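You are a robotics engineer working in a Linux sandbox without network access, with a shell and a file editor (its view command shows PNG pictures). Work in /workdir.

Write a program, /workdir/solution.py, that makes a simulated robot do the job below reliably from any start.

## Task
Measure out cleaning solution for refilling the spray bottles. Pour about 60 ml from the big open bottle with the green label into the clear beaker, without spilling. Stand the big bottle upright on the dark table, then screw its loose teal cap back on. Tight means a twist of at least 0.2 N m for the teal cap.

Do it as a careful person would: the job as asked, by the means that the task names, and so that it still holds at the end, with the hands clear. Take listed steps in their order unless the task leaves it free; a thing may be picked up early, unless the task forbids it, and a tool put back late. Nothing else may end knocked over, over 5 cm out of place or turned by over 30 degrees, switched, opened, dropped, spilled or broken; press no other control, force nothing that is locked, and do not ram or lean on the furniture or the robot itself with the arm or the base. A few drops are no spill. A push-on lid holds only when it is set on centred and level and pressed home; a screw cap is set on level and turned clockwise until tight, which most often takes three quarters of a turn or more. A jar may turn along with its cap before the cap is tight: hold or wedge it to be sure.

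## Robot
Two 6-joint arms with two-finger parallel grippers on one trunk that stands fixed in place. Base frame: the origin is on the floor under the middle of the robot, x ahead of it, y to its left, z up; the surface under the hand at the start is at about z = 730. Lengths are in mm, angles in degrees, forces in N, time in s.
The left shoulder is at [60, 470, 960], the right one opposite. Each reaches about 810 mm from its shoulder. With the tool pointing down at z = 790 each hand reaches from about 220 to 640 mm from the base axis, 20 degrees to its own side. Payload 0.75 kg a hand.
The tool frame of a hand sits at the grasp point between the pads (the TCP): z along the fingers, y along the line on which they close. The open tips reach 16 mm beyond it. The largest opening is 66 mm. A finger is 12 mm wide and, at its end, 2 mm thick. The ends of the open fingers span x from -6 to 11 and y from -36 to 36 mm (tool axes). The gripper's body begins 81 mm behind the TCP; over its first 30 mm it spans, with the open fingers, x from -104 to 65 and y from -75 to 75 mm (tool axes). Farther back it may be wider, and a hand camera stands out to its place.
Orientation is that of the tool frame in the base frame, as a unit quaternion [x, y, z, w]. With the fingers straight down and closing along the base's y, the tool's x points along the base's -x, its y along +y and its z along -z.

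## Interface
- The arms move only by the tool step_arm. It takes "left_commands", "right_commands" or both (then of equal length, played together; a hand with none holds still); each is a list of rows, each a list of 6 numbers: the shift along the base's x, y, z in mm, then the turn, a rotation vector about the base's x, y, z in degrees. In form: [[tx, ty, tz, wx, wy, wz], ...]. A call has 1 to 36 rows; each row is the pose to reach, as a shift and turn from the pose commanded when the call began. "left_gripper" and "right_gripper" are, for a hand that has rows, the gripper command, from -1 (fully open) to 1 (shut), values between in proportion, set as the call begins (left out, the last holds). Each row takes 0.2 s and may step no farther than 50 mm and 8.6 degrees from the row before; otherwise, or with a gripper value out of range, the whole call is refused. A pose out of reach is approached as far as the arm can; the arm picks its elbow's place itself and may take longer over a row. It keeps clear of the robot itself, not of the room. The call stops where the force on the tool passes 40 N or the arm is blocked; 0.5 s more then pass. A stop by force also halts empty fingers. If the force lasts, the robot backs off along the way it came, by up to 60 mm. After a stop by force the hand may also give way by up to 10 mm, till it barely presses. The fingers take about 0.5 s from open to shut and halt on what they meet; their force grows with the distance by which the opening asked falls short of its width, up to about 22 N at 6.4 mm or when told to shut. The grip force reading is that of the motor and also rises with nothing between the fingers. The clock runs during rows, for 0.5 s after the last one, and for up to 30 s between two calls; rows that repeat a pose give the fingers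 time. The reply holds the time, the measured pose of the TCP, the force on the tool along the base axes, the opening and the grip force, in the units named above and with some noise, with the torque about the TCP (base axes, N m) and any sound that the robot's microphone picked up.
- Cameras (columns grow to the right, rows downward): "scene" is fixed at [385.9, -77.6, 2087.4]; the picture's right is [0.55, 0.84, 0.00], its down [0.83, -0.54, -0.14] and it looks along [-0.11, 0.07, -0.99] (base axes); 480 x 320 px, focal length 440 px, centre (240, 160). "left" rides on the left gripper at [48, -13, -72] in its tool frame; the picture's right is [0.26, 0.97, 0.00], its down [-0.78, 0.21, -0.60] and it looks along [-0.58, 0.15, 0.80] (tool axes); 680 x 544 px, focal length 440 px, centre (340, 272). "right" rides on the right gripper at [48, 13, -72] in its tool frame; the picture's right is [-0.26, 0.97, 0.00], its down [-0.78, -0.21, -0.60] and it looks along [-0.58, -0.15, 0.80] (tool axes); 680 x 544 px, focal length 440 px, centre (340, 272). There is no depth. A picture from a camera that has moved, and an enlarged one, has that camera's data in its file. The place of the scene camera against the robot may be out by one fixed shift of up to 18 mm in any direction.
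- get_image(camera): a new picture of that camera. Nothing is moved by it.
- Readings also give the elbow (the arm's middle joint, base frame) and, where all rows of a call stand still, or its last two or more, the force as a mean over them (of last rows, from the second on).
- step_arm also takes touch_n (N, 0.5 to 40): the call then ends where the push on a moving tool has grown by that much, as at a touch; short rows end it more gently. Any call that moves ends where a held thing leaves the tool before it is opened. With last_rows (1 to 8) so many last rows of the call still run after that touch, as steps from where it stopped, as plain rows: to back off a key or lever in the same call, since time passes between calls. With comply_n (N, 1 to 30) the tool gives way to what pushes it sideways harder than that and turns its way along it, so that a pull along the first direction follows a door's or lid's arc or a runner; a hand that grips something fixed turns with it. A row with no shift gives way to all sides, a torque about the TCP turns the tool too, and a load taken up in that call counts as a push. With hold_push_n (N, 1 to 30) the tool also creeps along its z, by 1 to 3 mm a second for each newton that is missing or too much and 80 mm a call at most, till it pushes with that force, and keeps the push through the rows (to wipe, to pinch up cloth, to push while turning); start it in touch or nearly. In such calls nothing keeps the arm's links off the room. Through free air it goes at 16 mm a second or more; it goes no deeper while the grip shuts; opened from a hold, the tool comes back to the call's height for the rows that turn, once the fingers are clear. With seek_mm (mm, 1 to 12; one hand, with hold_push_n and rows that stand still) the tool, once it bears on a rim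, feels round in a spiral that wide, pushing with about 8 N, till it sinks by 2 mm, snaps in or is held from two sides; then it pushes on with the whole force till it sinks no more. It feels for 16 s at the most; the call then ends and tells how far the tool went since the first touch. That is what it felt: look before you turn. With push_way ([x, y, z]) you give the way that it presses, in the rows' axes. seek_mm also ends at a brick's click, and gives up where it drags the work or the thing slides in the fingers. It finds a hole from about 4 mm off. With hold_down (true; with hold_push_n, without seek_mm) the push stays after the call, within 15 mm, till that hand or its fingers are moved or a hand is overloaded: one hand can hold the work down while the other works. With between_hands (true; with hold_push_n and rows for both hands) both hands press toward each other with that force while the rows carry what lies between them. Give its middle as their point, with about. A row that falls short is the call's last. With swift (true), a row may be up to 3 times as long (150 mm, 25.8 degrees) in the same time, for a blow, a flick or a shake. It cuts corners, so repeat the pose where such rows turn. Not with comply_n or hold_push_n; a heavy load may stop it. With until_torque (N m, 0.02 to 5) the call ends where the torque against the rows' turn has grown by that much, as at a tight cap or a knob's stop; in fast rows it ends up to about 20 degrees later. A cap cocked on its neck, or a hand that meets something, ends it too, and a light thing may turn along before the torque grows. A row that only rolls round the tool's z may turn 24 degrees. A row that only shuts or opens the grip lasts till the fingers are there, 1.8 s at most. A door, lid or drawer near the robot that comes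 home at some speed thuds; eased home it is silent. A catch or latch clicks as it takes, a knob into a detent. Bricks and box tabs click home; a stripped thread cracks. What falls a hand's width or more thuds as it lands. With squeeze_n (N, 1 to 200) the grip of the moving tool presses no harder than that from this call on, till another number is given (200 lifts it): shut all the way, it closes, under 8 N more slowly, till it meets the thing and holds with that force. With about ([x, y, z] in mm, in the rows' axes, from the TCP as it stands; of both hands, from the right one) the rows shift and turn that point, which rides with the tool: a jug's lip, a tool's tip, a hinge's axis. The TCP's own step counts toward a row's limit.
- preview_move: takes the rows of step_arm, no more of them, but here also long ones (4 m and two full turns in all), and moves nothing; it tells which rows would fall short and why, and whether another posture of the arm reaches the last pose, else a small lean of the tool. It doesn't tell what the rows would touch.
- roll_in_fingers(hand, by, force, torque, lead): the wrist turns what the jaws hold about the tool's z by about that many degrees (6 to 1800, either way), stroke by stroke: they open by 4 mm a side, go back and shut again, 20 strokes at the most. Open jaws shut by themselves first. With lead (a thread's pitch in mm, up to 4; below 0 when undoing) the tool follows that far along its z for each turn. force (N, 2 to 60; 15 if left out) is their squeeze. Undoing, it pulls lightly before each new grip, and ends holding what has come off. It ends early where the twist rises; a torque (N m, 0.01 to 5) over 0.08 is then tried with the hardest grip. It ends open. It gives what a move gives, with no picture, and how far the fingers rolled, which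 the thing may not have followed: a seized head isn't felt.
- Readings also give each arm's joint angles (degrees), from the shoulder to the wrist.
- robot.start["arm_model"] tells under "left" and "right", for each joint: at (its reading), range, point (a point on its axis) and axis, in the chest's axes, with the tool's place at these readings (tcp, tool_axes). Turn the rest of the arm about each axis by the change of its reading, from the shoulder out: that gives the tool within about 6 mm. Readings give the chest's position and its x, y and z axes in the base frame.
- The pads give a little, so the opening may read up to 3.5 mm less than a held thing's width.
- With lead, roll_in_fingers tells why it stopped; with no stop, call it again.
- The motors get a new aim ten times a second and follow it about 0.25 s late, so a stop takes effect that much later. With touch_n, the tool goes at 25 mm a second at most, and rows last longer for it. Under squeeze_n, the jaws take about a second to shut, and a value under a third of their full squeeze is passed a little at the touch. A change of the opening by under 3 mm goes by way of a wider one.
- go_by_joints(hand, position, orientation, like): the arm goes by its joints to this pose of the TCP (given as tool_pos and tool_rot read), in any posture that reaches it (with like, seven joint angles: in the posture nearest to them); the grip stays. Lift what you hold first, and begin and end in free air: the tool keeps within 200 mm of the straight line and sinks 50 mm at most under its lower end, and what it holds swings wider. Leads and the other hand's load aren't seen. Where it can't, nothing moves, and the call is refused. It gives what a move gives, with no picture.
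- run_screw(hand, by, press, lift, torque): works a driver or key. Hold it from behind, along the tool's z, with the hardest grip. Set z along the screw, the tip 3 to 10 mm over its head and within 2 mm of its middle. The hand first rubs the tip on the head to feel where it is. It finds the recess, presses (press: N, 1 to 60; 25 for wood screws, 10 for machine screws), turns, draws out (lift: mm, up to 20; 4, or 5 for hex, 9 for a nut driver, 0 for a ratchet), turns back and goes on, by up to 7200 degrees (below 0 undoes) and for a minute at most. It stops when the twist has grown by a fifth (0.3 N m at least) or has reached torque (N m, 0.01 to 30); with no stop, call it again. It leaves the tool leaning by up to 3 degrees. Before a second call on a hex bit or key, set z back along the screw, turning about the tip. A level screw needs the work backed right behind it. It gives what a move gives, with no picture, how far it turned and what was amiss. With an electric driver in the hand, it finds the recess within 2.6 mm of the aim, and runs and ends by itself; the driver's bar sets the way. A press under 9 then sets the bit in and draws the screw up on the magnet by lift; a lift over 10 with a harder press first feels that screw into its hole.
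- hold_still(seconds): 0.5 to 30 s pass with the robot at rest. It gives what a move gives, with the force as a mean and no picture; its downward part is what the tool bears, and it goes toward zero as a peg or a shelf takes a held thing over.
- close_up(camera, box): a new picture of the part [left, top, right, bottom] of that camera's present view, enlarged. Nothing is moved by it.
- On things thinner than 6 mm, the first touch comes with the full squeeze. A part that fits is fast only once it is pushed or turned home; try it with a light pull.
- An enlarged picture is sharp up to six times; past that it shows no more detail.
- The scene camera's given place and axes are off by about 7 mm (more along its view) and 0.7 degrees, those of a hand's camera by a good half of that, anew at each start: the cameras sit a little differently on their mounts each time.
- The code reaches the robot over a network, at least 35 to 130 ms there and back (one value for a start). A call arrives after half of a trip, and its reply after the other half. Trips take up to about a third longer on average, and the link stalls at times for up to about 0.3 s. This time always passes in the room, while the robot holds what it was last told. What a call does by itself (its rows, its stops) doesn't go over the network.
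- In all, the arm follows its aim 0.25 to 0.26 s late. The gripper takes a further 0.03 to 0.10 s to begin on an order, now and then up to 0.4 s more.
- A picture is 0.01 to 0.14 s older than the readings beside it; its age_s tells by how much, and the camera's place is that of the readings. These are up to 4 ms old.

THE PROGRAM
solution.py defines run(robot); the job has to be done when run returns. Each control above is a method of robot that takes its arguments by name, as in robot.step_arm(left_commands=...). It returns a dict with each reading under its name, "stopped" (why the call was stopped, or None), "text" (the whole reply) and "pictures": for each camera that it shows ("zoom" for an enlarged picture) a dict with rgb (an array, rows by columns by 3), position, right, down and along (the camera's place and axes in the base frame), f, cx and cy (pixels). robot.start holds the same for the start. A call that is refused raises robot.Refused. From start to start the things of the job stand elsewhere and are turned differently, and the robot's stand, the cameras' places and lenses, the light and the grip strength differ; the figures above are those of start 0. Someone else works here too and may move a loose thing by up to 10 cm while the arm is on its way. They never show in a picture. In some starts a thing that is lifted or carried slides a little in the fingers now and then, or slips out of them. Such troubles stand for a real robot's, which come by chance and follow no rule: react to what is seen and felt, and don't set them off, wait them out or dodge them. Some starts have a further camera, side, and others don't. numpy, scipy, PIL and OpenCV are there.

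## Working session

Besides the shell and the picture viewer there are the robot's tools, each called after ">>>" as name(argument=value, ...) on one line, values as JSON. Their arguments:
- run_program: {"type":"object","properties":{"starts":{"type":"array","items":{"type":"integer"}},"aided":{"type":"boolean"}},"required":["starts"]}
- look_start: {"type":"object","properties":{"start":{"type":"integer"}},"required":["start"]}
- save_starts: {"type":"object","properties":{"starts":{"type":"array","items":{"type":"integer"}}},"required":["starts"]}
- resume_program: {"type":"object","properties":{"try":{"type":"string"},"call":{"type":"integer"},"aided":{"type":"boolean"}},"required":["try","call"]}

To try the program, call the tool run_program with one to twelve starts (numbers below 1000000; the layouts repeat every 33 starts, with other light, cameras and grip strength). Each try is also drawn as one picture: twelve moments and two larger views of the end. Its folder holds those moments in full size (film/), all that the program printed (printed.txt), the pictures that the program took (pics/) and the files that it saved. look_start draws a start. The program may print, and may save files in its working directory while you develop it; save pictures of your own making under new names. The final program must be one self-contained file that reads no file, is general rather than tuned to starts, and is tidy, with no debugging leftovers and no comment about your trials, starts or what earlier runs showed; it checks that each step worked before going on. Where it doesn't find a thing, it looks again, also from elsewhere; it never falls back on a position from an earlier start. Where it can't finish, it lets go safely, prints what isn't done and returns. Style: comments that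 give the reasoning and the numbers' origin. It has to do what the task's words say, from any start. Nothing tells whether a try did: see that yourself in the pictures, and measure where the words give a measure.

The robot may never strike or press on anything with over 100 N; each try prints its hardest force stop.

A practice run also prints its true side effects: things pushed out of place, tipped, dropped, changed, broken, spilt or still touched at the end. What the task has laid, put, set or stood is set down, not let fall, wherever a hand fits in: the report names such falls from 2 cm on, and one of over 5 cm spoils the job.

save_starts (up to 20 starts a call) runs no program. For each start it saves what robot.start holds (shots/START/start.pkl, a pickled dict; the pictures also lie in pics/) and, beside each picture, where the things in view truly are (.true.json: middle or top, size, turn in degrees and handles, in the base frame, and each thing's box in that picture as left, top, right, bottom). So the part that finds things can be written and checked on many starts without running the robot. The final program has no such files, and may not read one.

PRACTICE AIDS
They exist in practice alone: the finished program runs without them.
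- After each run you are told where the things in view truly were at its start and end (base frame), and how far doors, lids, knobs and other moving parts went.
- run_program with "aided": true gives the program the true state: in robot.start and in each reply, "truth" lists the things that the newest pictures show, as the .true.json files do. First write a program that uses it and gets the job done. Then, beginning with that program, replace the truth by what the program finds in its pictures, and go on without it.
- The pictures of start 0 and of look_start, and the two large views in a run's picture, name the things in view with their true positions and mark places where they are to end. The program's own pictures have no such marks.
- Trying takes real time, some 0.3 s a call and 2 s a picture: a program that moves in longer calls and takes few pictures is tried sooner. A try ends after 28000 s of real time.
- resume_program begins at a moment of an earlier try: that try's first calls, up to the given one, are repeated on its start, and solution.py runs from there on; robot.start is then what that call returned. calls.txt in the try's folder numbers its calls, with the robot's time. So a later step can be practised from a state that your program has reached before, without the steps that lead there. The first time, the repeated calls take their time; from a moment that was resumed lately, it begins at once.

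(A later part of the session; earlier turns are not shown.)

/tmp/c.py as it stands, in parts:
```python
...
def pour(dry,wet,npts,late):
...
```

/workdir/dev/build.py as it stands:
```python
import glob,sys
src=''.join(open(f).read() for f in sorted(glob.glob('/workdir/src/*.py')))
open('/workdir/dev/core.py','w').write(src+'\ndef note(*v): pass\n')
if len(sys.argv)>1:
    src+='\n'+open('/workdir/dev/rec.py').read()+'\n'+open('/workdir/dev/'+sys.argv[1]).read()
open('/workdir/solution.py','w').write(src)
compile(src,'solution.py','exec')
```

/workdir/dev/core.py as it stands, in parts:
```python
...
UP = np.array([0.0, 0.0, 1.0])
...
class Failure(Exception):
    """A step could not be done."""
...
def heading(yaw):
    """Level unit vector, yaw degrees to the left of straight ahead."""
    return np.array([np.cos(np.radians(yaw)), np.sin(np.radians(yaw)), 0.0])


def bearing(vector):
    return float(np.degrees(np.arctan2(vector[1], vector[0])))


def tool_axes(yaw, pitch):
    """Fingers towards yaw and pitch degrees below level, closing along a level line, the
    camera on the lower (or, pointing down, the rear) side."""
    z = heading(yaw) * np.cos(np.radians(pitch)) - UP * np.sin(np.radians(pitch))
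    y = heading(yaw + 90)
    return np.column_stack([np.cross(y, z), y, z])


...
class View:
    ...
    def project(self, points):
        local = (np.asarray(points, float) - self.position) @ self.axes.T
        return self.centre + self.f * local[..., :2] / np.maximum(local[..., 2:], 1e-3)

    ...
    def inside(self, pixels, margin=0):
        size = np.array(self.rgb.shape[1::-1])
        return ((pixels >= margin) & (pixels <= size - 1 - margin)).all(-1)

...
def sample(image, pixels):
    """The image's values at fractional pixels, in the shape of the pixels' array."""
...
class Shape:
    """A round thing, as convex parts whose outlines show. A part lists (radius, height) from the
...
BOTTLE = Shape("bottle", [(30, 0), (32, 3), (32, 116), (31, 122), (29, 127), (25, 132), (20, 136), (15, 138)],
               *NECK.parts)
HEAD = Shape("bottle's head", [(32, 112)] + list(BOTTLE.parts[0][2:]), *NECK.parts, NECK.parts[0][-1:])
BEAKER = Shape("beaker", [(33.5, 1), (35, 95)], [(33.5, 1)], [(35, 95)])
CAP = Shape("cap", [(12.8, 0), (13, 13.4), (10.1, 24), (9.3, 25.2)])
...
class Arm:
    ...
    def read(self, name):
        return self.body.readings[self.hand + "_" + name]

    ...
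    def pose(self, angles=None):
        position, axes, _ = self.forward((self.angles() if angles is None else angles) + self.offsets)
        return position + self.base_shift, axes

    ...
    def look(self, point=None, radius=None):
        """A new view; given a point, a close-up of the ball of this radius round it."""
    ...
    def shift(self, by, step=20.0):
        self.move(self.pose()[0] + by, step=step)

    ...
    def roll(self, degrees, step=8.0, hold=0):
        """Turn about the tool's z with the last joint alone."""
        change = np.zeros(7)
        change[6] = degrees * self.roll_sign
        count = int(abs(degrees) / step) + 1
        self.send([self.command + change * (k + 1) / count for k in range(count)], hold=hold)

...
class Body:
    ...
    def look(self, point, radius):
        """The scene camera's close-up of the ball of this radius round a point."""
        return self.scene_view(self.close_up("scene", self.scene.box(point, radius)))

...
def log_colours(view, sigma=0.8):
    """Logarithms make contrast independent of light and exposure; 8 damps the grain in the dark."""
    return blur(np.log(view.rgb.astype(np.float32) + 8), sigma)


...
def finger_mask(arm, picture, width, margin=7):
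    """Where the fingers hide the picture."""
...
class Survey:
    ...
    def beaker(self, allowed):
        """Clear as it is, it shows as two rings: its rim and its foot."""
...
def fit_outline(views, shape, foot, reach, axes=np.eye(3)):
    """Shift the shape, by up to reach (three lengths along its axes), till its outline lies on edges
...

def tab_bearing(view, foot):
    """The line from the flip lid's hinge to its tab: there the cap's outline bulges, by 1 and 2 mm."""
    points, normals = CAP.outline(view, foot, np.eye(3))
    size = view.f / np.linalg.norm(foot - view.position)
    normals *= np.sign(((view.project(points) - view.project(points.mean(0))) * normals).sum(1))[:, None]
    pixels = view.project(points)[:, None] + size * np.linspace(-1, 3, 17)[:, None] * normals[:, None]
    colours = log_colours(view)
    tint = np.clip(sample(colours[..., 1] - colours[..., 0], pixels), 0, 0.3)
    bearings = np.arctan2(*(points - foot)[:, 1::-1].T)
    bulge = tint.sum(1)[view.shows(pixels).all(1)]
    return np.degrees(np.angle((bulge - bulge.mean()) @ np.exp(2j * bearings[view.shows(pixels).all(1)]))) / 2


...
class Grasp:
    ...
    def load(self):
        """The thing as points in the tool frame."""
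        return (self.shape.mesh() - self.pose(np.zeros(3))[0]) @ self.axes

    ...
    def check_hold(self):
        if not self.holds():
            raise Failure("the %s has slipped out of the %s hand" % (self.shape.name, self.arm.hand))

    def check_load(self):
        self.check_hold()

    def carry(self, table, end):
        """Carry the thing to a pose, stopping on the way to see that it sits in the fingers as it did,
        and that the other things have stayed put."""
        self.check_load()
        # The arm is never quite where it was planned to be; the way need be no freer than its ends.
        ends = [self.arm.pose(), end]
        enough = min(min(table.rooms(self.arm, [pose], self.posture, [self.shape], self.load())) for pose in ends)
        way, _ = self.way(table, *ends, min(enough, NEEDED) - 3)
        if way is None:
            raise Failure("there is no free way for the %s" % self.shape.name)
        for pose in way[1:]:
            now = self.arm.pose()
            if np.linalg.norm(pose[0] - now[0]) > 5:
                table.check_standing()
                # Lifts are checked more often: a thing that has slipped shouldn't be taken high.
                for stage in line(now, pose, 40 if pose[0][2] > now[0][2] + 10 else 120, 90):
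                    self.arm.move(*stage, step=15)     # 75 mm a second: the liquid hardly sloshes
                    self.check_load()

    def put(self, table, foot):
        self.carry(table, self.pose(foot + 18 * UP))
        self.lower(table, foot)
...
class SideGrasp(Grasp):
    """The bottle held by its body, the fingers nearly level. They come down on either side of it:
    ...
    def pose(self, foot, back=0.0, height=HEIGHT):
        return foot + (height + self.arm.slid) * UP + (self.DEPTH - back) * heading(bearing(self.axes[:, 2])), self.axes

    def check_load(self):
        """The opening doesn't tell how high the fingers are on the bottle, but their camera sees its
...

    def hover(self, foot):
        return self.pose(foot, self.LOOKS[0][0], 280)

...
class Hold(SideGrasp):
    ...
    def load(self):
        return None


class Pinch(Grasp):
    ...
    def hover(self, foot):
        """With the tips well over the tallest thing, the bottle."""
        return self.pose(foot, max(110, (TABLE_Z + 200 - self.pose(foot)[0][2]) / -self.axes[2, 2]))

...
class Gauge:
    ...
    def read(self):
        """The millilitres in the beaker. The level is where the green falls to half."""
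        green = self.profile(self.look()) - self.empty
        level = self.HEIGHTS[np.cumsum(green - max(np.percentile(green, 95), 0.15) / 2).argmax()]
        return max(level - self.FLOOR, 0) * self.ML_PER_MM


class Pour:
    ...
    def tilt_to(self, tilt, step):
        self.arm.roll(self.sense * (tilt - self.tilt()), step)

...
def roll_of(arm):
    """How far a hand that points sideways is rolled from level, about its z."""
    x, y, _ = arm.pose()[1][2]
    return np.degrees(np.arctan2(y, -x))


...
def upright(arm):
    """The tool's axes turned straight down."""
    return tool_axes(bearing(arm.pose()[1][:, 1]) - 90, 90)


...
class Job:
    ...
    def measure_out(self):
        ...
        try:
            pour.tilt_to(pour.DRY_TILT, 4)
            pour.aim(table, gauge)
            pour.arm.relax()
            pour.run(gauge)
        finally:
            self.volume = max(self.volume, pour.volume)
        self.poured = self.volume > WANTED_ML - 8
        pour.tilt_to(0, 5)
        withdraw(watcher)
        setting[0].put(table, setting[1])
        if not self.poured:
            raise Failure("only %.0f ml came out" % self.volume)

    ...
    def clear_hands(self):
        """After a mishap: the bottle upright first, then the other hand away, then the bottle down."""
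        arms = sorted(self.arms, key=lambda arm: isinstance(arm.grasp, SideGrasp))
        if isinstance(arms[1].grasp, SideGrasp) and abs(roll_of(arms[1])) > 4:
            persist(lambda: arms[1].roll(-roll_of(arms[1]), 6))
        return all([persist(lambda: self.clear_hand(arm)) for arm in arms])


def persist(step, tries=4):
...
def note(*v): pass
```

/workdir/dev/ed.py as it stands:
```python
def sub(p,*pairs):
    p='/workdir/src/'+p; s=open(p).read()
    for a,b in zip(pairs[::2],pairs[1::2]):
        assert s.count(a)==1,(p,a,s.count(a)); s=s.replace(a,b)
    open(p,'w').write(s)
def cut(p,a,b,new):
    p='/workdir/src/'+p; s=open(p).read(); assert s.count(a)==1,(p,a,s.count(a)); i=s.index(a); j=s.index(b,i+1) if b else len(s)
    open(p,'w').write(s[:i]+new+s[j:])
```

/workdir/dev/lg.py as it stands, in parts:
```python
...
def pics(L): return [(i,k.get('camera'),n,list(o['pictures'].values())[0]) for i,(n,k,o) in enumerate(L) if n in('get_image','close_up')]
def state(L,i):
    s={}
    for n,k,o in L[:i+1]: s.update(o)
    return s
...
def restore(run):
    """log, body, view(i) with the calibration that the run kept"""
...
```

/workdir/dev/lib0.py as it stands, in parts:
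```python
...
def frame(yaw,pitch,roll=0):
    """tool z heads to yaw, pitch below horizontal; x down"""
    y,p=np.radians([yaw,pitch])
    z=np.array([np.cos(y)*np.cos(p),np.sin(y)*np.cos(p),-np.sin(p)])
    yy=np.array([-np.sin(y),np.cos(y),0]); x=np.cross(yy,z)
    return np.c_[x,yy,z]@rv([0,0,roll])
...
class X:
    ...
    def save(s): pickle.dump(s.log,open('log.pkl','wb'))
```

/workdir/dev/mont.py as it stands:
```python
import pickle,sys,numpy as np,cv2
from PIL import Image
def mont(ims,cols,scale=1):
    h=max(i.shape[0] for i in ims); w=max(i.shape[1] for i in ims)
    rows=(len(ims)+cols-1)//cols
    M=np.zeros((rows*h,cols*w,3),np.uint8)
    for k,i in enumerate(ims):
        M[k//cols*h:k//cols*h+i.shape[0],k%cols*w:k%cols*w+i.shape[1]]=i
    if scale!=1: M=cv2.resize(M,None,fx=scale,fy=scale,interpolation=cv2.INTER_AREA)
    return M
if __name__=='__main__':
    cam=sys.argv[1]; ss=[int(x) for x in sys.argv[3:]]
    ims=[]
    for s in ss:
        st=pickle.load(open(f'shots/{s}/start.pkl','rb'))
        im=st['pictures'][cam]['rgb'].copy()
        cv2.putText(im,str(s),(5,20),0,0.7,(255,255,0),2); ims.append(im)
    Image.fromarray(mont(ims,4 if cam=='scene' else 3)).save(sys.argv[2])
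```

```bash
cd /workdir && cat src/80_pour.py; cat dev/lg.py dev/rec.py dev/full.py dev/map.py
```

```text
# ---------------------------------------------------------------- pouring

WANTED_ML, SLACK_ML = 60.0, 6.0       # "about" is taken as within a tenth


class Gauge:
    """The free hand's camera on the beaker. Seen from a little above, the far wall is green up to the liquid's level."""

    RADIUS, FLOOR = 32.9, 0.5      # the beaker's inside, by its marks: 25 ml are 7.35 mm apart
    ML_PER_MM = np.pi * RADIUS ** 2 / 1000
    HEIGHTS = np.arange(0, 50, 0.2)

    def __init__(self, table, arm, known_ml):
        self.table, self.arm = table, arm
        self.foot = table.places[BEAKER]
        self.foot = table.locate(BEAKER, [self.look(75)], self.foot, (14, 14, 10))
        self.refit()
        # What shows behind the wall, and its marks, are taken off; what was poured before is not.
        self.empty = self.profile(self.look())
        wet = self.HEIGHTS < (known_ml / self.ML_PER_MM + 5 if known_ml else 0)
        self.empty[wet] = np.median(self.empty[~wet])

    def look(self, radius=60):
        return self.arm.look(self.foot + 45 * UP, radius)

    def refit(self):
        self.foot = self.table.locate(BEAKER, [self.look()], self.foot, (3, 3, 3))

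    def profile(self, view):
        away = bearing(self.foot - view.position)
        wall = self.foot + self.RADIUS * np.array([heading(away + off) for off in range(-50, 51, 4)])
        pixels = view.project(wall + self.HEIGHTS[:, None, None] * UP)
        return np.median(sample(greenness(log_colours(view)), pixels), 1)      # the stream covers few of them

    def read(self):
        """The millilitres in the beaker. The level is where the green falls to half."""
        green = self.profile(self.look()) - self.empty
        level = self.HEIGHTS[np.cumsum(green - max(np.percentile(green, 95), 0.15) / 2).argmax()]
        return max(level - self.FLOOR, 0) * self.ML_PER_MM


class Pour:
    """The bottle is held beside the beaker and rolled about the fingers' axis, which takes one joint only."""

    # At the usual 84 degrees of tilt, the mouth's middle is this high and this far short of the
    # beaker's. The bottle's shoulder then clears the rim by 12 mm; a full stream passes the rim 18 mm
    # beyond the lip, and a dribble falls up to 25 mm behind it.
    TILT, HEIGHT, SHORT = 84.0, 139.0, 6.0
    DRY_TILT, LAST_TILT = 62.0, 97.0       # the stream begins near 80 degrees; by 97 most would be out
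    LATE_S = 1.1               # from the pictures to the stream's end (measured): their age, the arm's delay, the fall

    def __init__(self, grasp, sense):
        self.grasp, self.arm, self.sense = grasp, grasp.arm, sense
        self.mouth = (BOTTLE.height * UP - grasp.pose(np.zeros(3))[0]) @ grasp.axes      # in the tool frame
        self.volume = 0.0

    def axes(self, tilt):
        return self.grasp.axes @ turn([0, 0, self.sense * tilt])

    def pose(self, beaker, tilt=0.0):
        axes = self.axes(self.TILT)
        way = heading(bearing(axes @ self.grasp.axes[2]))
        return beaker + self.HEIGHT * UP - self.SHORT * way - axes @ self.mouth, self.axes(tilt)

    def solid(self, table):
        """The arm and the bottle as balls, upright and tilted."""
        points, radii = [], []
        for tilt in (0, 45, 90):
            position, axes = self.pose(table.places[BEAKER], tilt)
            arm_points, arm_radii = self.arm.solid(self.arm.solve(position, axes, SIDEWAYS))
            points += [arm_points, position + self.grasp.load() @ axes.T]
            radii += [arm_radii, np.zeros(len(points[-1]))]
        return np.vstack(points), np.concatenate(radii)

    def plan_watch(self, table):
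        """A hover and a pose from which the other hand's camera sees the beaker from the side. It looks
        35 degrees higher than the fingers point, and should see the liquid from under 30 degrees."""
        arm, beaker, options = self.arm.other, table.places[BEAKER], []
        for off in range(-60, 61, 15):
            yaw = bearing(beaker - arm.shoulder) + off
            for back, height in ((290, 150), (230, 130), (350, 175), (420, 200), (290, 190)):
                position, axes = above(beaker, height) - back * heading(yaw), tool_axes(yaw, 50)
                options.append((abs(off) / 5 + abs(back - 290) / 15 + abs(height - 150) / 10,
                                [(above(position, 260), axes), (position, axes)]))
        pourer = self.solid(table)
        position, axes = self.pose(beaker, self.DRY_TILT)
        hand, mouth = position + HAND @ axes.T, position + axes @ self.mouth

        def rooms(poses):
            camera = poses[1][0] + poses[1][1] @ arm.camera_place
            sight = np.linspace(camera, above(beaker, 15), 20)[:-2]
            yield table.clearance(sight, 0, [BOTTLE, BEAKER])
            # The points of a solid lie so far apart that a line through it may miss them by 15 mm.
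            yield (cdist(sight, pourer[0]) - pourer[1]).min() - 15
            yield cdist(np.linspace(camera, mouth, 20), hand).min() - 15
            yield from table.rooms(arm, poses, OVERHAND, [BOTTLE], other=pourer)

        return choose(options, rooms)

    @classmethod
    def plan(cls, table, arm, start):
        """Tilting towards the other arm is best: that looks into the beaker with the bottle behind it."""
        beaker = table.places[BEAKER]

        def rooms(pour):
            tilting = [pour.pose(beaker, 95), pour.pose(beaker)]
            yield from table.rooms(arm, tilting, SIDEWAYS, [BOTTLE, BEAKER], pour.grasp.load())
            yield pour.grasp.way(table, start, pour.pose(beaker))[1] + 10      # it ends 20 mm from the beaker
            yield pour.plan_watch(table)[1]

        return choose([(cost + 8 * (sense * arm.shoulder[1] < 0), cls(grasp, sense))
                       for cost, grasp in SideGrasp.options(arm, beaker) for sense in (1, -1)], rooms)

    def tilt(self):
        return self.sense * roll_of(self.arm)

    def tilt_to(self, tilt, step):
        self.arm.roll(self.sense * (tilt - self.tilt()), step)

    def aim(self, table, gauge):
        """See where the mouth truly is, from above and from the side, and bring it to its place."""
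        for within in (5, 7, 9, 12):       # the stream has 20 mm to spare all round
            position, axes = self.arm.pose()
            mouth, frame = position + axes @ self.mouth, axes @ self.grasp.axes.T
            beaker = table.places[BEAKER]
            side = gauge.arm.look(mouth + gauge.foot - beaker, 65)
            side.position += beaker - gauge.foot               # so that both cameras agree on the beaker
            foot = mouth - BOTTLE.height * frame[:, 2]
            found, support = fit_outline([table.body.look(mouth, 65), side], HEAD, foot, (20, 20, 20), frame)
            note("mouth", len(table.body.robot.log) - 1, (found - foot) @ axes, support)
            if support < SURE - 0.1:
                raise Failure("the bottle's mouth isn't to be seen")
            self.mouth = self.mouth + (found - foot) @ axes
            tilted = axes @ turn([0, 0, self.sense * (self.TILT - self.tilt())])
            error = self.pose(beaker)[0] + self.axes(self.TILT) @ self.mouth - (position + tilted @ self.mouth)
            note("aim", error)
            if np.linalg.norm(error[:2]) < within and -2 * within < error[2] < within / 2:
                return
            # The loaded shoulder sticks at a small lift, but follows well on the way down.
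            self.arm.move(position + error + 25 * UP, axes, step=6)
            self.arm.move(position + error + 2 * UP, axes, step=5)
        raise Failure("the bottle's mouth doesn't get over the beaker")

    def stream(self, gauge):
        """Tilt on step by step, till what is under way makes up the rest. Under 3 ml a second the
        liquid clings to the bottle and drips beside the beaker, so the stream is kept stronger: a
        degree lets out 10 ml more, within about 4 s, and a step takes about a second."""
        times, volumes, step = [], [], 0.0
        for _ in range(60):
            if self.tilt() > self.LAST_TILT:
                return
            self.arm.roll(self.sense * step)       # even if it is none: pictures don't tell the time
            self.grasp.check_hold()
            self.volume = gauge.read()
            if self.volume < 6:                    # the first 10 ml hardly show
                step = 1.5
            else:
                # Waves put a reading up to 4 ml off, and three readings span one wave.
                self.volume = np.mean([self.volume, gauge.read(), gauge.read()])
                times.append(self.arm.body.readings["time_s"])
                volumes.append(self.volume)
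                step = 0.0
                if len(times) > 1:
                    flow, volume = np.polyfit(np.array(times[-4:]) - times[-1], volumes[-4:], 1)
                    wait = (WANTED_ML - volume) / max(flow, 1.0) - self.LATE_S
                    note("flow", flow, volume, wait)
                    if wait < times[-1] - times[-2]:
                        return time.sleep(max(wait, 0.0))
                    step = 0.8 * (flow < 8)
            note("pour", len(self.arm.body.robot.log) - 1, self.arm.body.readings["time_s"], self.tilt(), self.volume, step)

    def run(self, gauge):
        """Pour, measure at rest, and top up if it is short."""
        tilt = self.DRY_TILT + 8
        for _ in range(4):
            self.tilt_to(tilt, 2.5)
            gauge.refit()
            self.stream(gauge)
            tilt = self.tilt() - 0.5
            self.arm.roll(-self.sense * 16)
            self.arm.call("hold_still", seconds=2)
            gauge.refit()
            self.volume = np.median([gauge.read() for _ in range(3)])
            note("rest", self.volume)
            if self.volume > WANTED_ML - SLACK_ML or tilt + 0.5 > self.LAST_TILT:
                return


def roll_of(arm):
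    """How far a hand that points sideways is rolled from level, about its z."""
    x, y, _ = arm.pose()[1][2]
    return np.degrees(np.arctan2(y, -x))


import pickle,sys,numpy as np,cv2,glob
from PIL import Image
from mont import mont
np.set_printoptions(suppress=True,linewidth=200,precision=2)
def load(run):
    d=glob.glob(f'/workdir/runs/{run}*')[0] if '/' not in run else run
    return pickle.load(open(d+'/log.pkl','rb'))
def pics(L): return [(i,k.get('camera'),n,list(o['pictures'].values())[0]) for i,(n,k,o) in enumerate(L) if n in('get_image','close_up')]
def state(L,i):
    s={}
    for n,k,o in L[:i+1]: s.update(o)
    return s
def sheet(ims,cols,scale=1,out='/tmp/a.png'):
    o=[]
    for t,im in ims:
        im=np.ascontiguousarray(im).copy(); cv2.putText(im,str(t),(5,22),0,0.7,(255,255,0),2); o.append(im)
    Image.fromarray(mont(o,cols,scale)).save(out)
if __name__=='__main__':
    L=load(sys.argv[1]); P=pics(L)
    if len(sys.argv)==2: print(' '.join(f"{i}{c[0]}{'z' if n=='close_up' else ''}" for i,c,n,p in P))
    else:
        D={i:p for i,c,n,p in P}
        sheet([(i,D[int(i)]['rgb']) for i in sys.argv[4:]],int(sys.argv[2]),float(sys.argv[3]))
def restore(run):
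    """log, body, view(i) with the calibration that the run kept"""
    import core
    d=glob.glob(f'/workdir/runs/{run}*')[0]; L=load(d); K=pickle.load(open(d+'/keep.pkl','rb'))
    class R: start=K.get('start',L[0][2])
    b=core.Body(R)
    b.scene.position,b.scene.axes,A=K['cal']
    for a,x in zip(b.arms.values(),A):
        a.offsets,a.camera_place,a.camera_axes=x[:3]
        if len(x)>3: a.base_shift=x[3]
    def view(i):
        b.readings=state(L,i); n,k,o=L[i]; p=list(o['pictures'].values())[0]
        if k['camera']=='scene': return b.scene_view(p)
        a=b.arms[k['camera']]; v=a.view(p); v.hidden=core.finger_mask(a,p,a.read('width')); return v
    return L,b,view
def rings(v,c,prof,col=(255,0,0),im=None,n=48,A=None):
    im=np.ascontiguousarray(v.rgb).copy() if im is None else im
    a=np.linspace(0,2*np.pi,n,endpoint=False)
    for r,z in prof:
        for p in v.project(np.array([c[0],c[1],730+z])+r*np.stack([np.cos(a),np.sin(a),0*a],1)):
            if np.abs(p).max()<5000: cv2.circle(im,tuple(int(x) for x in np.round(p*8)),6,col,-1,cv2.LINE_AA,3)
    return im
def crop(im,u,h,s=1):
    u=np.int32(u); im=np.pad(im,((h,h),(h,h),(0,0))); u=np.clip(u,0,[im.shape[1]-2*h,im.shape[0]-2*h])
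    return cv2.resize(im[u[1]:u[1]+2*h,u[0]:u[0]+2*h],None,fx=s,fy=s,interpolation=cv2.INTER_CUBIC)
def draw(v,shape,foot,axes=np.eye(3),im=None,col=(255,0,0)):
    im=np.ascontiguousarray(v.rgb).copy() if im is None else im
    for p in v.project(shape.outline(v,foot,axes,60)[0]):
        if np.abs(p).max()<5000: cv2.circle(im,tuple(int(x) for x in np.round(p*8)),7,col,-1,cv2.LINE_AA,3)
    return im
def commands(L,b,hand):
    """per moving call: index, commanded angles, readings, friction torques"""
    import core
    from scipy.spatial.transform import Rotation
    a=b.arms[hand]; cmd=None; out=[]; st={}
    for i,(n,k,o) in enumerate(L):
        st.update(o); b.readings=st
        if n=='go_by_joints' and k['hand']==hand: cmd=np.array(k['like'])
        elif n=='step_arm' and hand+'_commands' in k and cmd is not None and not o['stopped']:
            for row in k[hand+'_commands'][:1]: p,A,_=a.forward(cmd)
            for row in k[hand+'_commands']: cmd=a.inverse(p+row[:3],core.turn(row[3:])@A,cmd)
        else: continue
        q=a.angles(); J=a.forward(q)[2]
        tau=np.degrees(J[:3]).T@np.array(a.read('wrist_force'))/1000+J[3:].T@np.array(a.read('torque'))
        out.append((i,cmd.copy(),q,tau,st['time_s']))
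    return out
# ---- development only
import pickle as _pk, traceback as _tb, os as _os, sys as _sys
np.set_printoptions(suppress=True,linewidth=200,precision=2)
class Rec:
    def __init__(s,r): s.r=r; s.start=r.start; s.Refused=r.Refused; s.log=[('start',{},r.start)]; s.base=0
    def __getattr__(s,n):
        f=getattr(s.r,n)
        def g(**k):
            if len(s.log)>1100: raise RuntimeError('too many calls')
            o=f(**k); s.log.append((n,k,o)); return o
        return g
KEEP={}
_run=globals().get('run')
def run(robot):
    r=Rec(robot)
    try: go(r)
    except Exception: _tb.print_exc(file=_sys.stdout)
    finally:
        _pk.dump(r.log,open('log.pkl','wb')); _pk.dump(KEEP,open('keep.pkl','wb'))
def show(a,tag=''):
    p,R=a.pose(); print(tag,a.hand[0],'t',a.body.readings['time_s'],'#',len(a.body.robot.log)-1,p.round(1),'q',a.angles().round(0),'F',a.read('wrist_force'),'w',a.read('width'))
def truth(r,name):
    for n,k,o in r.log[::-1]:
        for t in o.get('truth',[]) or []:
            if t['name']==name: return t
def getcal(b): return (b.scene.position,b.scene.axes,[(a.offsets,a.camera_place,a.camera_axes,a.base_shift) for a in b.arms.values()])
def setcal(b,x):
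    b.scene.position,b.scene.axes,A=x
    for a,y in zip(b.arms.values(),A): a.offsets,a.camera_place,a.camera_axes,a.base_shift=y
def survey_cached(b):
    r=b.robot; key='/workdir/dev/cache4_%d_%d.pkl'%tuple(int(x*10) for x in r.start['pictures']['scene']['position'][:2])
    shots=[(a,a.angles(),r.start['pictures'][a.hand]) for a in b.arms.values()]
    for a in b.arms.values(): park(a)
    if _os.path.exists(key): c,T=_pk.load(open(key,'rb')); setcal(b,c)
    else:
        tiles=scene_tiles(b)
        shots+=[s for a in b.arms.values() for s in tour(a,LOOKOUTS)]
        calibrate(b,tiles,shots)
        S=Survey([b.scene_view(t) for t in tiles]+[shot_view(*x) for x in shots])
        B=S.bottle(IN_REACH)[0]; T=dict(bottle=B,cap=S.cap(IN_REACH&~near(B,40))[0],beaker=S.beaker(IN_REACH&~near(B,60))[0])
        _pk.dump((getcal(b),T),open(key,'wb'))
    KEEP['cal']=getcal(b); KEEP['start']=r.start
    return T
def checkpoint(b,name,**v):
    r=b.robot; n=r.base+len(r.log)-1; print('CHECKPOINT',name,'call',n)
    _pk.dump((r.start,getcal(b),[(a.command,a.lag_up,a.lag_down) for a in b.arms.values()],b.readings,n,v),open('/workdir/dev/ck_%s.pkl'%name,'wb'))
def resume(r,name):
    st,c,A,rd,n,v=_pk.load(open('/workdir/dev/ck_%s.pkl'%name,'rb')); now=r.start; r.start=st; r.base=n
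    b=Body(r); setcal(b,c); b.readings=rd; b.readings.update(now); KEEP['cal']=c; KEEP['start']=st; r.log[0]=('start',{},dict(b.readings))
    for a,x in zip(b.arms.values(),A): a.command,a.lag_up,a.lag_down=x
    return b,v
def note(*v):
    with open('notes.txt','a') as f: f.write(' '.join(str(np.round(x,2)) if isinstance(x,(float,np.floating,np.ndarray)) else str(x) for x in v)+'\n')
def go(r):
    try: _run(r)
    finally:
        j=KEEP.pop('job'); KEEP['cal']=getcal(j.body); KEEP['start']=r.start
        if j.table: KEEP['table']=dict(places={s.name:p for s,p in j.table.places.items()},tab=j.table.tab,to_edge=j.table.to_edge.astype(np.float16),clutter=[(h,d.astype(np.float16)) for h,d in j.table.clutter])
        print('END t',j.body.readings['time_s'],'calls',len(r.log))
# capping spots: python3 dev/map.py LAYOUT|RUN r|l [side-elbow over-elbow]
import sys; sys.path.insert(0,'dev')
A=sys.argv[:]; sys.argv=['x','0']
from syn import *
def kept(run):
    import lg
    L,b,view=lg.restore(run); K=pickle.load(open(glob.glob(f'/workdir/runs/{run}*')[0]+'/keep.pkl','rb'))['table']
    T=Table.__new__(Table); T.body=b; T.doubts={}; T.tab=K['tab']; T.to_edge=K['to_edge'].astype(np.float32); T.clutter=[(h,d.astype(np.float32)) for h,d in K['clutter']]
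    T.places={s:K['places'][s.name] for s in (BOTTLE,CAP,BEAKER)}
    return T
if __name__=='__main__':
  T=table(int(A[1])) if len(A[1])<3 else kept(A[1]); arms=T.body.arms; print({s.name:p[:2] for s,p in T.places.items()})
  if len(A)>3:
    def ease(self,angles,loaded):
        spare=np.minimum(angles-self.limits[:,0],self.limits[:,1]-angles)[JOINTS].min()
        return min(4*spare,2*(abs(angles[5])-8),angles[3]-(float(A[3]) if angles[5]<0 else float(A[4])))
    core.Arm.ease=ease
  ys=range(160,-201,-20); xs=range(445,229,-20)
  def lim(g):
    m=30
    for r in g:
        m=min(m,r)
        if m<0: break
    return m
  for h in A[2]:
    a=arms['left' if h=='l' else 'right']; print('turner',h); print('     '+' '.join('%4d'%y for y in ys))
    def f(p):
        t=T.imagine(BOTTLE,p)
        if t.standing_room(BOTTLE)<10: return '   x'
        r=lim(turning_rooms(t,a))
        if r<0: return '   .'
        q=Hold.plan(t,[a.other],0)[1]
        return '   -' if q<0 else '%4d'%min(r,q)
    for x in xs: print('%4d '%x+' '.join(f(above((x,y),0)) for y in ys))
```

```bash
cd /workdir && cat > dev/slide3.py <<'EOF'
import sys,re; sys.path.insert(0,'/workdir/dev')
from lg import *
import core; from core import *
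out=[]
for run in sys.argv[1:]:
    L,b,view=restore(run)
    idx=[int(l.split()[1]) for l in open(glob.glob(f'/workdir/runs/{run}*')[0]+'/notes.txt') if l.startswith('slide')]
    if run.startswith('036'): idx=[i for i,c,n,p in pics(L) if c!='scene']
    for i in idx:
        v=view(i); a=b.arms[L[i][1]['camera']]
        pos,axes=a.pose(); axes0=tool_axes(bearing(axes[:,2]),8)
        g=SideGrasp(a,BOTTLE,axes0); frame=axes@axes0.T; foot0=pos-frame@g.pose(np.zeros(3))[0]
        v.picture=None
        out.append((run,i,v,foot0,frame))
pickle.dump(out,open('/tmp/slide_data.pkl','wb'))
print(len(out))
EOF
python3 dev/build.py full.py >/dev/null; ls runs | tail -12; python3 dev/slide3.py 037_start169 037_start172 037_start173 037_start174 037_start175 037_start176 036_start169
```

```text
034_start170
034_start171
034_start175
034_start179
035_start169
036_start169
037_start169
037_start172
037_start173
037_start174
037_start175
037_start176Traceback (most recent call last):
  File "/workdir/dev/slide3.py", line 6, in <module>
    L,b,view=restore(run)
             ~~~~~~~^^^^^
  File "/workdir/dev/lg.py", line 29, in restore
    b=core.Body(R)
  File "/workdir/dev/core.py", line 487, in __init__
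    self.arms = {hand: Arm(self, hand) for hand in HANDS}
                       ~~~^^^^^^^^^^^^
  File "/workdir/dev/core.py", line 223, in __init__
    camera = View(start["pictures"][hand])
                  ~~~~~~~~~~~~~~~~~^^^^^^
KeyError: 'left'
```

```bash
cd /workdir && cat dev/slide.py; ls runs/036_start169 runs/035_start169; cat runs/036_start169/notes.txt | head -20
```

```text
import sys; sys.path.insert(0,'/workdir/dev')
from lg import *
import core; from core import *
L0,b,view=restore('034_start169'); a=b.arms['left']
b.readings=state(L0,88); g=SideGrasp(a,BOTTLE,tool_axes(bearing(a.pose()[1][:,2]),8))
L=load('036_start169'); ims=[]
for i in (1,5,7,9,11,17):
    b.readings=state(L,i); p=L[i][2]['pictures']['left']; v=a.view(p); v.hidden=finger_mask(a,p,a.read('width'))
    pos,axes=a.pose(); frame=axes@g.axes.T; foot=pos-frame@g.pose(np.zeros(3))[0]
    t=time.time(); R=[fit_outline([v],BOTTLE,foot-s*frame[:,2],(4,4,6),frame) for s in range(0,80,10)]
    k=np.argmax([r[1] for r in R]); print(i,np.array([r[1] for r in R]),(R[k][0]-foot)@frame,round(time.time()-t,2))
    im=v.rgb.copy()
    for q in v.project(BOTTLE.outline(v,R[k][0],frame)[0]):
        if np.abs(q).max()<3000: cv2.circle(im,(int(q[0]),int(q[1])),2,(255,0,0),-1)
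    ims.append((i,im))
sheet(ims,3,0.6)
runs/035_start169:
calls.txt
film
film.png
keep.pkl
log.pkl
pics
printed.txt
solution.py

runs/036_start169:
calls.txt
film
film.png
keep.pkl
log.pkl
pics
printed.txt
solution.pycat: runs/036_start169/notes.txt: No such file or directory
```

```bash
cd /workdir && cat > dev/slide3.py <<'EOF'
import sys,re; sys.path.insert(0,'/workdir/dev')
from lg import *
import core; from core import *
out=[]
def add(run,i,v,a):
    pos,axes=a.pose(); axes0=tool_axes(bearing(axes[:,2]),8)
    g=SideGrasp(a,BOTTLE,axes0); frame=axes@axes0.T; foot0=pos-frame@g.pose(np.zeros(3))[0]
    v.picture=None
    out.append((run,i,v,foot0,frame))
for run in sys.argv[1:]:
    L,b,view=restore(run)
    idx=[int(l.split()[1]) for l in open(glob.glob(f'/workdir/runs/{run}*')[0]+'/notes.txt') if l.startswith('slide')]
    for i in idx:
        v=view(i); add(run,i,v,b.arms[L[i][1]['camera']])
L0,b,view=restore('034_start169'); a=b.arms['left']
L=load('036_start169')
for i in (1,5,7,9,11,17):
    b.readings=state(L,i); p=L[i][2]['pictures']['left']; v=a.view(p); v.hidden=finger_mask(a,p,a.read('width')); add('036_start169',i,v,a)
pickle.dump(out,open('/tmp/slide_data.pkl','wb'))
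print(len(out))
EOF
python3 dev/slide3.py 037_start169 037_start172 037_start173 037_start174 037_start175 037_start176
cat > dev/slide4.py <<'EOF'
import sys; sys.path.insert(0,'/workdir/dev')
from lg import *
import core; from core import *
D=pickle.load(open('/tmp/slide_data.pkl','rb'))
H=np.arange(10,110,0.5)
ims=[]
for run,i,v,foot0,frame in D[::3]+D[-6:]:
    foot,sup=fit_outline([v],BOTTLE,foot0,(10,10,0),frame)
    near=bearing((v.position-foot)@frame)
    wall=np.array([32*heading(near+o) for o in range(-60,61,2)])+H[:,None,None]*UP
    px=v.project(foot+wall@frame.T); col=sample(log_colours(v),px); ok=v.inside(px)
    im=sample(v.rgb,px)[::-1].copy(); im[~ok[::-1]]=0
    f=np.clip((col[...,1]-col[...,0])*400+60,0,255).astype(np.uint8)[::-1]*ok[::-1]
    im=np.vstack([im,np.dstack([f]*3)]).astype(np.uint8)
    cv2.putText(im,run[-2:]+':'+str(i),(0,10),0,0.4,(255,255,0),1)
    ims.append(im)
Image.fromarray(mont(ims,20,1.2)).save('/tmp/a.png')
EOF
python3 dev/slide4.py
```

```text
135
```

View /tmp/a.png

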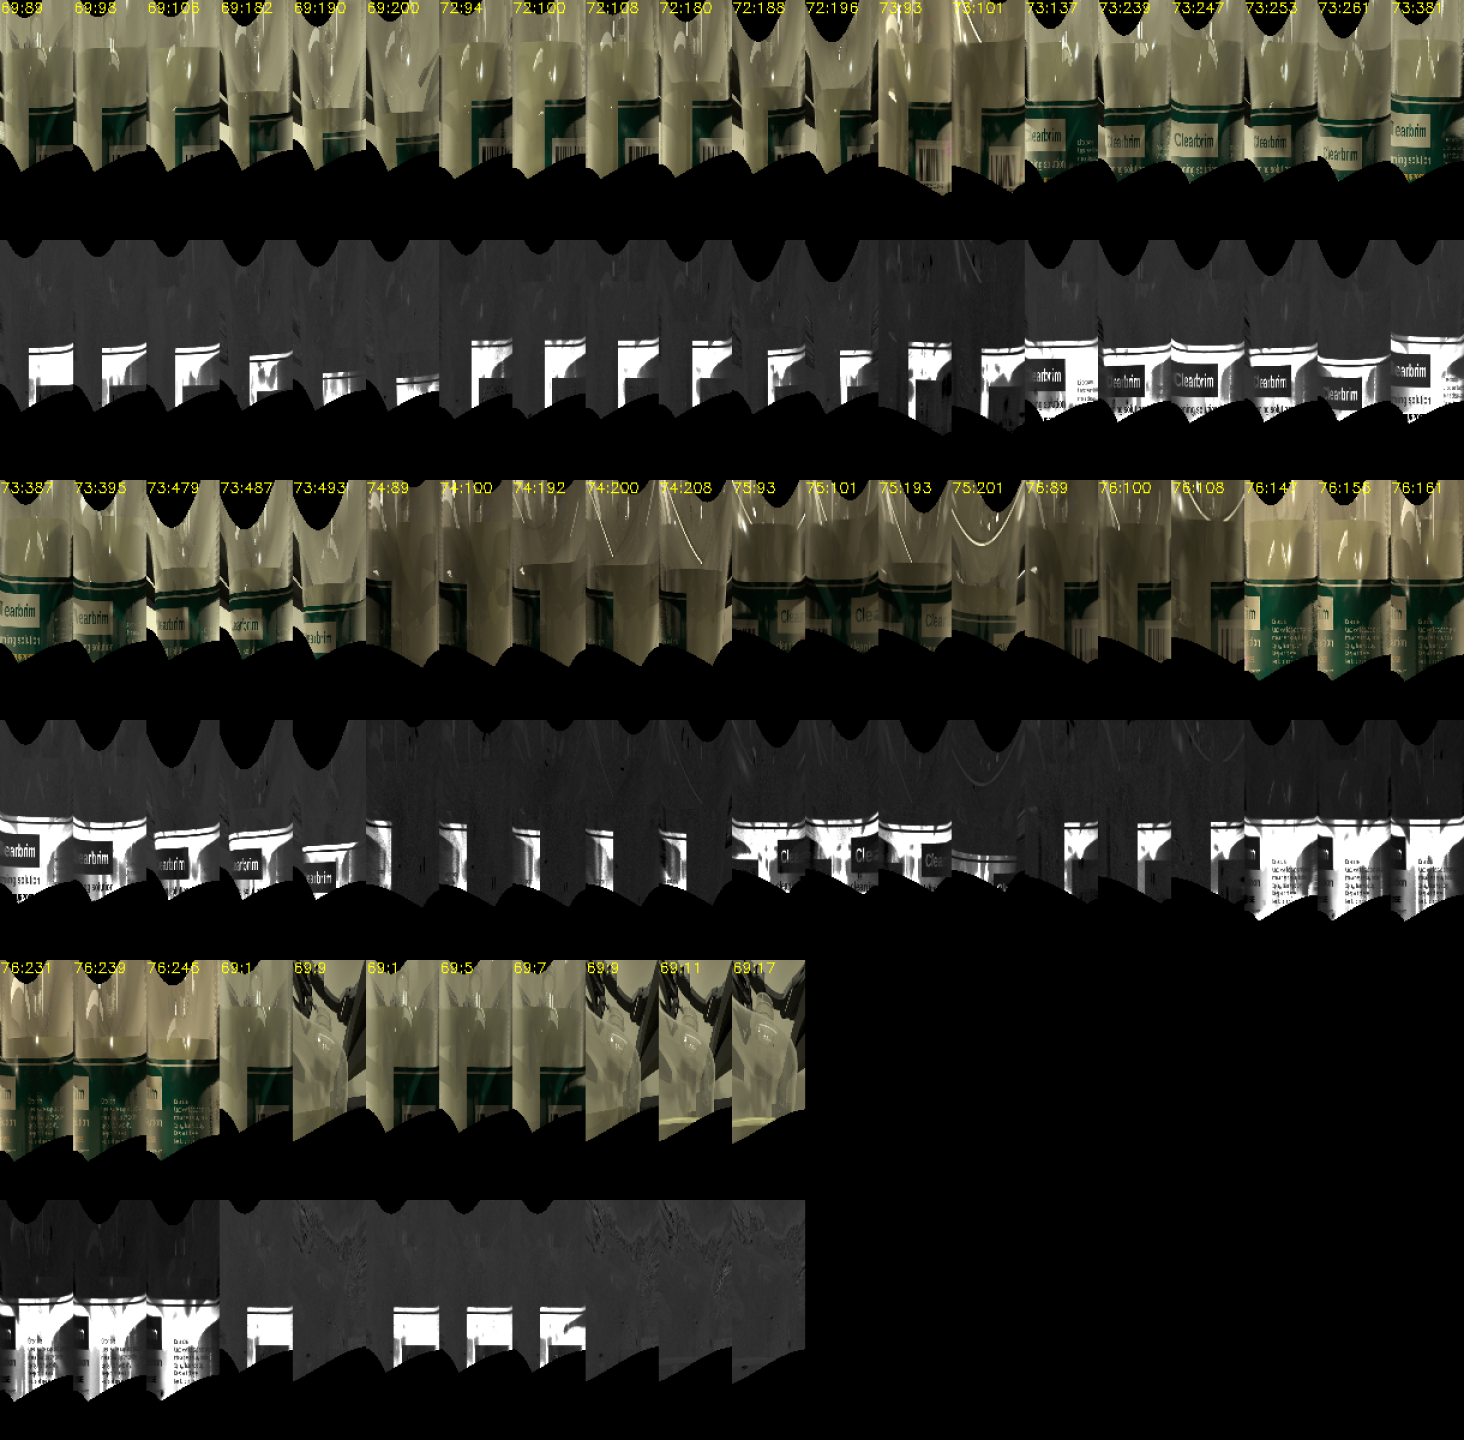

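```bash
cd /workdir && cat > /tmp/ed1.py <<'EOF'
import sys; sys.path.insert(0,'/workdir/dev')
from ed import *
cut('70_grasps.py','''    def check_load(self):
        """The opening doesn't tell''','    def hover(self, foot):\n        return self.pose(foot, self.LOOKS','''    def check_load(self):
        """The opening doesn't tell how high the fingers are on the bottle, but their camera sees the
        label's top edge. Where it doesn't, the outline tells, if less well; at 70 mm the fingers are at the neck."""
        self.check_hold()
        view, (position, axes) = self.arm.look(), self.arm.pose()
        frame = axes @ self.axes.T
        foot = position - frame @ (self.pose(np.zeros(3))[0] - self.arm.slid * UP)
        top = label_top(view, fit_outline([view], BOTTLE, foot, (10, 10, 0), frame)[0], frame)
        if top is not None:
            self.arm.slid = LABEL_TOP - top
        else:
            fits = [fit_outline([view], BOTTLE, foot - slid * frame[:, 2], (7, 7, 6), frame) for slid in range(0, 71, 10)]
            self.arm.slid = (foot - max(fits, key=lambda fit: fit[1])[0]) @ frame[:, 2]
        note("slide", len(self.arm.body.robot.log) - 1, self.arm.slid, top)

    def right(self):
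        """Turn the bottle upright. As far as it has slid, the hand has come nearer to the beaker."""
        arm = self.arm
        if abs(roll_of(arm)) > 45 and arm.slid > 6:
            arm.roll(45 * np.sign(roll_of(arm)) - roll_of(arm), 5)
            arm.shift(-arm.slid * heading(bearing(arm.pose()[1] @ self.axes[2])), step=5)
        arm.roll(-roll_of(arm), 5)

''')
sub('70_grasps.py','''            raise Failure("there is no free way for the %s" % self.shape.name)
''','''            raise Failure("there is no free way for the %s" % self.shape.name)
        slid = self.arm.slid
''','''                    self.check_load()

''','''                    self.check_load()
                    if self.arm.slid > slid + 18:      # the way leaves about that much room below
                        raise Failure("the %s has slid by %.0f mm in the fingers" % (self.shape.name, self.arm.slid))

''')
sub('15_things.py','''BEAKER = Shape(''','''LABEL_TOP = 66.0           # measured in close-ups; the label goes most of the way round
BEAKER = Shape(''')
cut('55_outline.py','def tab_bearing(','def tab_bearing(','''def label_top(view, foot, axes):
    """How high over this foot the label ends on the bottle's near wall, or None. Even under glare it
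    has an eighth more green for its red than the wall over it."""
    heights = np.arange(20, 95, 0.5)
    towards = bearing((view.position - foot) @ axes)
    wall = BOTTLE.radius * np.array([heading(towards + off) for off in range(-60, 61, 2)]) + heights[:, None, None] * UP
    pixels, colours = view.project(foot + wall @ axes.T), log_colours(view)
    tint = sample(colours[..., 1] - colours[..., 0], pixels)
    label = (tint > np.median(tint[heights > 75]) + 0.12) & view.inside(pixels)
    tops = [heights[column][-1] for column in label.T if column.sum() > 6]
    return np.median(tops) if len(tops) > 4 else None


''')
sub('80_pour.py','''        self.mouth = (BOTTLE.height * UP - grasp.pose(np.zeros(3))[0]) @ grasp.axes      # in the tool frame
        self.volume = 0.0
''','''        self.mouth_off = np.zeros(3)       # from where the hold should have it, as seen in aiming
        self.volume = 0.0

    @property
    def mouth(self):
        """In the tool frame."""
        return (BOTTLE.height * UP - self.grasp.pose(np.zeros(3))[0]) @ self.grasp.axes + self.mouth_off
''','''            self.mouth = self.mouth + (found - foot) @ axes
''','''            self.mouth_off += (found - foot) @ axes
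''')
sub('90_job.py','''        pour.tilt_to(0, 5)
''','''        grasp.right()
''','''            persist(lambda: arms[1].roll(-roll_of(arms[1]), 6))''','''            persist(arms[1].grasp.right)''')
EOF
cat dev/ed.py; python3 /tmp/ed1.py; python3 dev/build.py full.py; cat > dev/slide5.py <<'EOF'
import sys; sys.path.insert(0,'/workdir/dev')
from lg import *
import core; from core import *
D=pickle.load(open('/tmp/slide_data.pkl','rb')); last=None
for run,i,v,foot,frame in D:
    if run!=last: print('\n',run,end=' '); last=run
    top=label_top(v,fit_outline([v],BOTTLE,foot,(10,10,0),frame)[0],frame)
    fits=[fit_outline([v],BOTTLE,foot-s*frame[:,2],(7,7,6),frame) for s in range(0,71,10)] if top is None or len(sys.argv)>1 else None
    print('%d:%s%s'%(i,'-' if top is None else '%.1f'%(LABEL_TOP-top),'(%.0f)'%((foot-max(fits,key=lambda f:f[1])[0])@frame[:,2]) if fits else ''),end=' ')
EOF
python3 dev/slide5.py
```

```text
def sub(p,*pairs):
    p='/workdir/src/'+p; s=open(p).read()
    for a,b in zip(pairs[::2],pairs[1::2]):
        assert s.count(a)==1,(p,a,s.count(a)); s=s.replace(a,b)
    open(p,'w').write(s)
def cut(p,a,b,new):
    p='/workdir/src/'+p; s=open(p).read(); assert s.count(a)==1,(p,a,s.count(a)); i=s.index(a); j=s.index(b,i+1) if b else len(s)
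    open(p,'w').write(s[:i]+new+s[j:])

 037_start169 Traceback (most recent call last):
  File "/tmp/ed1.py", line 40, in <module>
    cut('55_outline.py','def tab_bearing(','def tab_bearing(','''def label_top(view, foot, axes):
    ~~~^^^^^^^^^^^^^^^^^^^^^^^^^^^^^^^^^^^^^^^^^^^^^^^^^^^^^^^^^^^^^^^^^^^^^^^^^^^^^^^^^^^^^^^^^^
        """How high over this foot the label ends on the bottle's near wall, or None. Even under glare it
        ^^^^^^^^^^^^^^^^^^^^^^^^^^^^^^^^^^^^^^^^^^^^^^^^^^^^^^^^^^^^^^^^^^^^^^^^^^^^^^^^^^^^^^^^^^^^^^^^^
    ...<10 lines>...
    
    
    ''')
    ^^^^
  File "/workdir/dev/ed.py", line 7, in cut
    p='/workdir/src/'+p; s=open(p).read(); assert s.count(a)==1,(p,a,s.count(a)); i=s.index(a); j=s.index(b,i+1) if b else len(s)
                                                                                                  ~~~~~~~^^^^^^^
ValueError: substring not found
Traceback (most recent call last):
  File "/workdir/dev/slide5.py", line 7, in <module>
    top=label_top(v,fit_outline([v],BOTTLE,foot,(10,10,0),frame)[0],frame)
        ^^^^^^^^^
NameError: name 'label_top' is not defined
```

```bash
cd /workdir && python3 - <<'EOF'
s=open('/tmp/ed1.py').read()
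i=s.index("cut('55_outline.py'")
s="import sys; sys.path.insert(0,'/workdir/dev')\nfrom ed import *\n"+s[i:].replace("cut('55_outline.py','def tab_bearing(','def tab_bearing(',","sub('55_outline.py','def tab_bearing(',").replace("else None\n\n\n''')","else None\n\n\ndef tab_bearing(''')")
exec(s)
EOF
python3 dev/build.py full.py; python3 dev/slide5.py
```

```text
 037_start169 89:1.0 94:1.0 96:1.0 98:1.0 100:1.0 104:1.0 106:1.0 108:1.2 112:1.5 182:4.5 186:4.5 188:11.0 190:12.0 194:11.5 196:14.0 200:14.0 202:13.5 
 037_start172 89:-2.0 94:-1.5 96:-2.0 98:-2.0 100:-2.0 104:-2.0 106:-1.5 108:-1.5 112:-1.5 176:-1.5 180:-1.5 182:-1.5 184:-1.5 188:2.0 190:3.0 192:3.5 196:2.5 198:2.0 
 037_start173 89:-1.0 93:-1.0 95:-1.0 99:-1.0 101:1.5 103:1.5 107:2.0 137:-1.5 232:-2.0 237:2.0 239:1.5 241:0.5 243:0.5 247:0.0 249:1.5 251:1.5 253:1.5 257:2.0 259:7.5 261:6.0 265:6.0 377:-3.0 381:-3.0 383:-3.0 385:-3.0 387:-3.0 391:-3.0 393:-3.0 395:-1.0 399:-0.5 475:2.5 479:2.5 481:2.8 483:2.5 487:2.5 489:6.5 491:7.5 493:8.5 497:8.5 499:9.0 
 037_start174 89:-1.5 94:-1.5 96:-1.5 100:-0.5 102:4.5 188:3.5 192:2.0 194:2.0 196:4.0 200:2.5 202:4.0 204:3.0 208:3.5 210:8.5 
 037_start175 89:-1.0 93:-1.0 95:-1.0 99:-1.5 101:-2.0 187:0.0 191:0.5 193:0.5 195:0.0 199:9.0 201:13.0 205:13.0 207:13.0 
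 037_start176 89:-1.0 94:-0.5 96:-0.5 100:-0.5 102:-1.5 104:-0.5 108:-1.0 140:-2.5 145:-2.0 147:-2.0 149:-2.0 151:-2.0 155:-2.0 157:-2.0 159:-2.5 161:-2.0 165:-2.5 227:-2.5 231:-2.5 233:-2.5 235:-2.5 239:-2.5 241:-2.0 243:-2.0 245:-2.0 249:-2.0 251:-2.5 
 036_start169 1:1.0 5:1.0 7:1.0 9:-(50) 11:-(50) 17:-(49) 
```

```bash
cd /workdir && sed -i 's/^LABEL_TOP = 66.0 /LABEL_TOP = 67.0 /' src/15_things.py && python3 dev/build.py full.py && python3 dev/slide5.py 1 | cut -c1-900
```

```text
 037_start169 89:2.0(0) 94:2.0(1) 96:2.0(2) 98:2.0(1) 100:2.0(-1) 104:2.0(2) 106:2.0(0) 108:2.2(1) 112:2.5(1) 182:5.5(1) 186:5.5(1) 188:12.0(7) 190:13.0(8) 194:12.5(7) 196:15.0(9) 200:15.0(15) 202:14.5(15) 
 037_start172 89:-1.0(-1) 94:-0.5(-2) 96:-1.0(-1) 98:-1.0(-1) 100:-1.0(-1) 104:-1.0(0) 106:-0.5(1) 108:-0.5(-2) 112:-0.5(-1) 176:-0.5(-1) 180:-0.5(-1) 182:-0.5(3) 184:-0.5(-1) 188:3.0(-5) 190:4.0(-1) 192:4.5(-3) 196:3.5(-2) 198:3.0(-4) 
 037_start173 89:0.0(-3) 93:0.0(-3) 95:0.0(-3) 99:0.0(-4) 101:2.5(-4) 103:2.5(-3) 107:3.0(-6) 137:-0.5(58) 232:-1.0(-4) 237:3.0(5) 239:2.5(-0) 241:1.5(2) 243:1.5(1) 247:1.0(7) 249:2.5(60) 251:2.5(26) 253:2.5(26) 257:3.0(-1) 259:8.5(-6) 261:7.0(-3) 265:7.0(-3) 377:-2.0(-3) 381:-2.0(1) 383:-2.0(-2) 385:-2.0(-2) 387:-2.0(1) 391:-2.0(-2) 393:-2.0(-1) 395:0.0(2) 399:0.5(0) 475:3.5(-4) 479:3.5(-5) 481:3.8(-4) 483:3.5(-4) 487:3.5(-1) 489:7.5(7) 491:8.5(3) 493:9.5(6) 497:9.5(6) 499:10.0(4) 
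 037_start174 89:-0.5(-1) 94:-0.5(-1) 96:-0.5(-1) 100:0.5(-2) 102:5.5(-5) 188:4.5(3) 192:3.0(4) 194:3.0(4) 196:5.0(4) 200:3.5(-3) 202:5.0(-1) 204:4.0(1) 208:4.5(1) 210:9.5(8) 
 037_start175 89:0.0(-3) 93:0.0(-5) 95:0.0(-5) 99:-0.5(-3) 101:-1.0(-1) 187:1.0(-2) 191:1.5(-1) 193:1.5(-1) 195:1.0(-0) 199:10.0(3) 201:14.0(6) 205:14.0(5) 207:14.0(4) 
 037_start176 89:0.0(-2) 94:0.5(-2) 96:0.5(-2) 100:0.5(-2) 102:-0.5(-3) 104:0.5(-1) 108:0.0(-2) 140:-1.5(1) 145:-1.0(-2) 147:-1.0(-1) 149:-1.0(1) 151:-1.0(-1) 155:-1.0(0) 157:-1.0(0) 159:-1.5(-0) 161:-1.0(-1) 165:-1.5(-1) 227:-1.5(-0) 231:-1.5(-0) 233:-1.5(-0) 235:-1.5(-0) 239:-1.5(-0) 241:-1.0(-1) 243:-1.0(0) 245:-1.0(0) 249:-1.0(0) 251:-1.5(-0) 
 036_start169 1:2.0(1) 5:2.0(2) 7:2.0(1) 9:-(50) 11:-(50) 17:-(49) 
```

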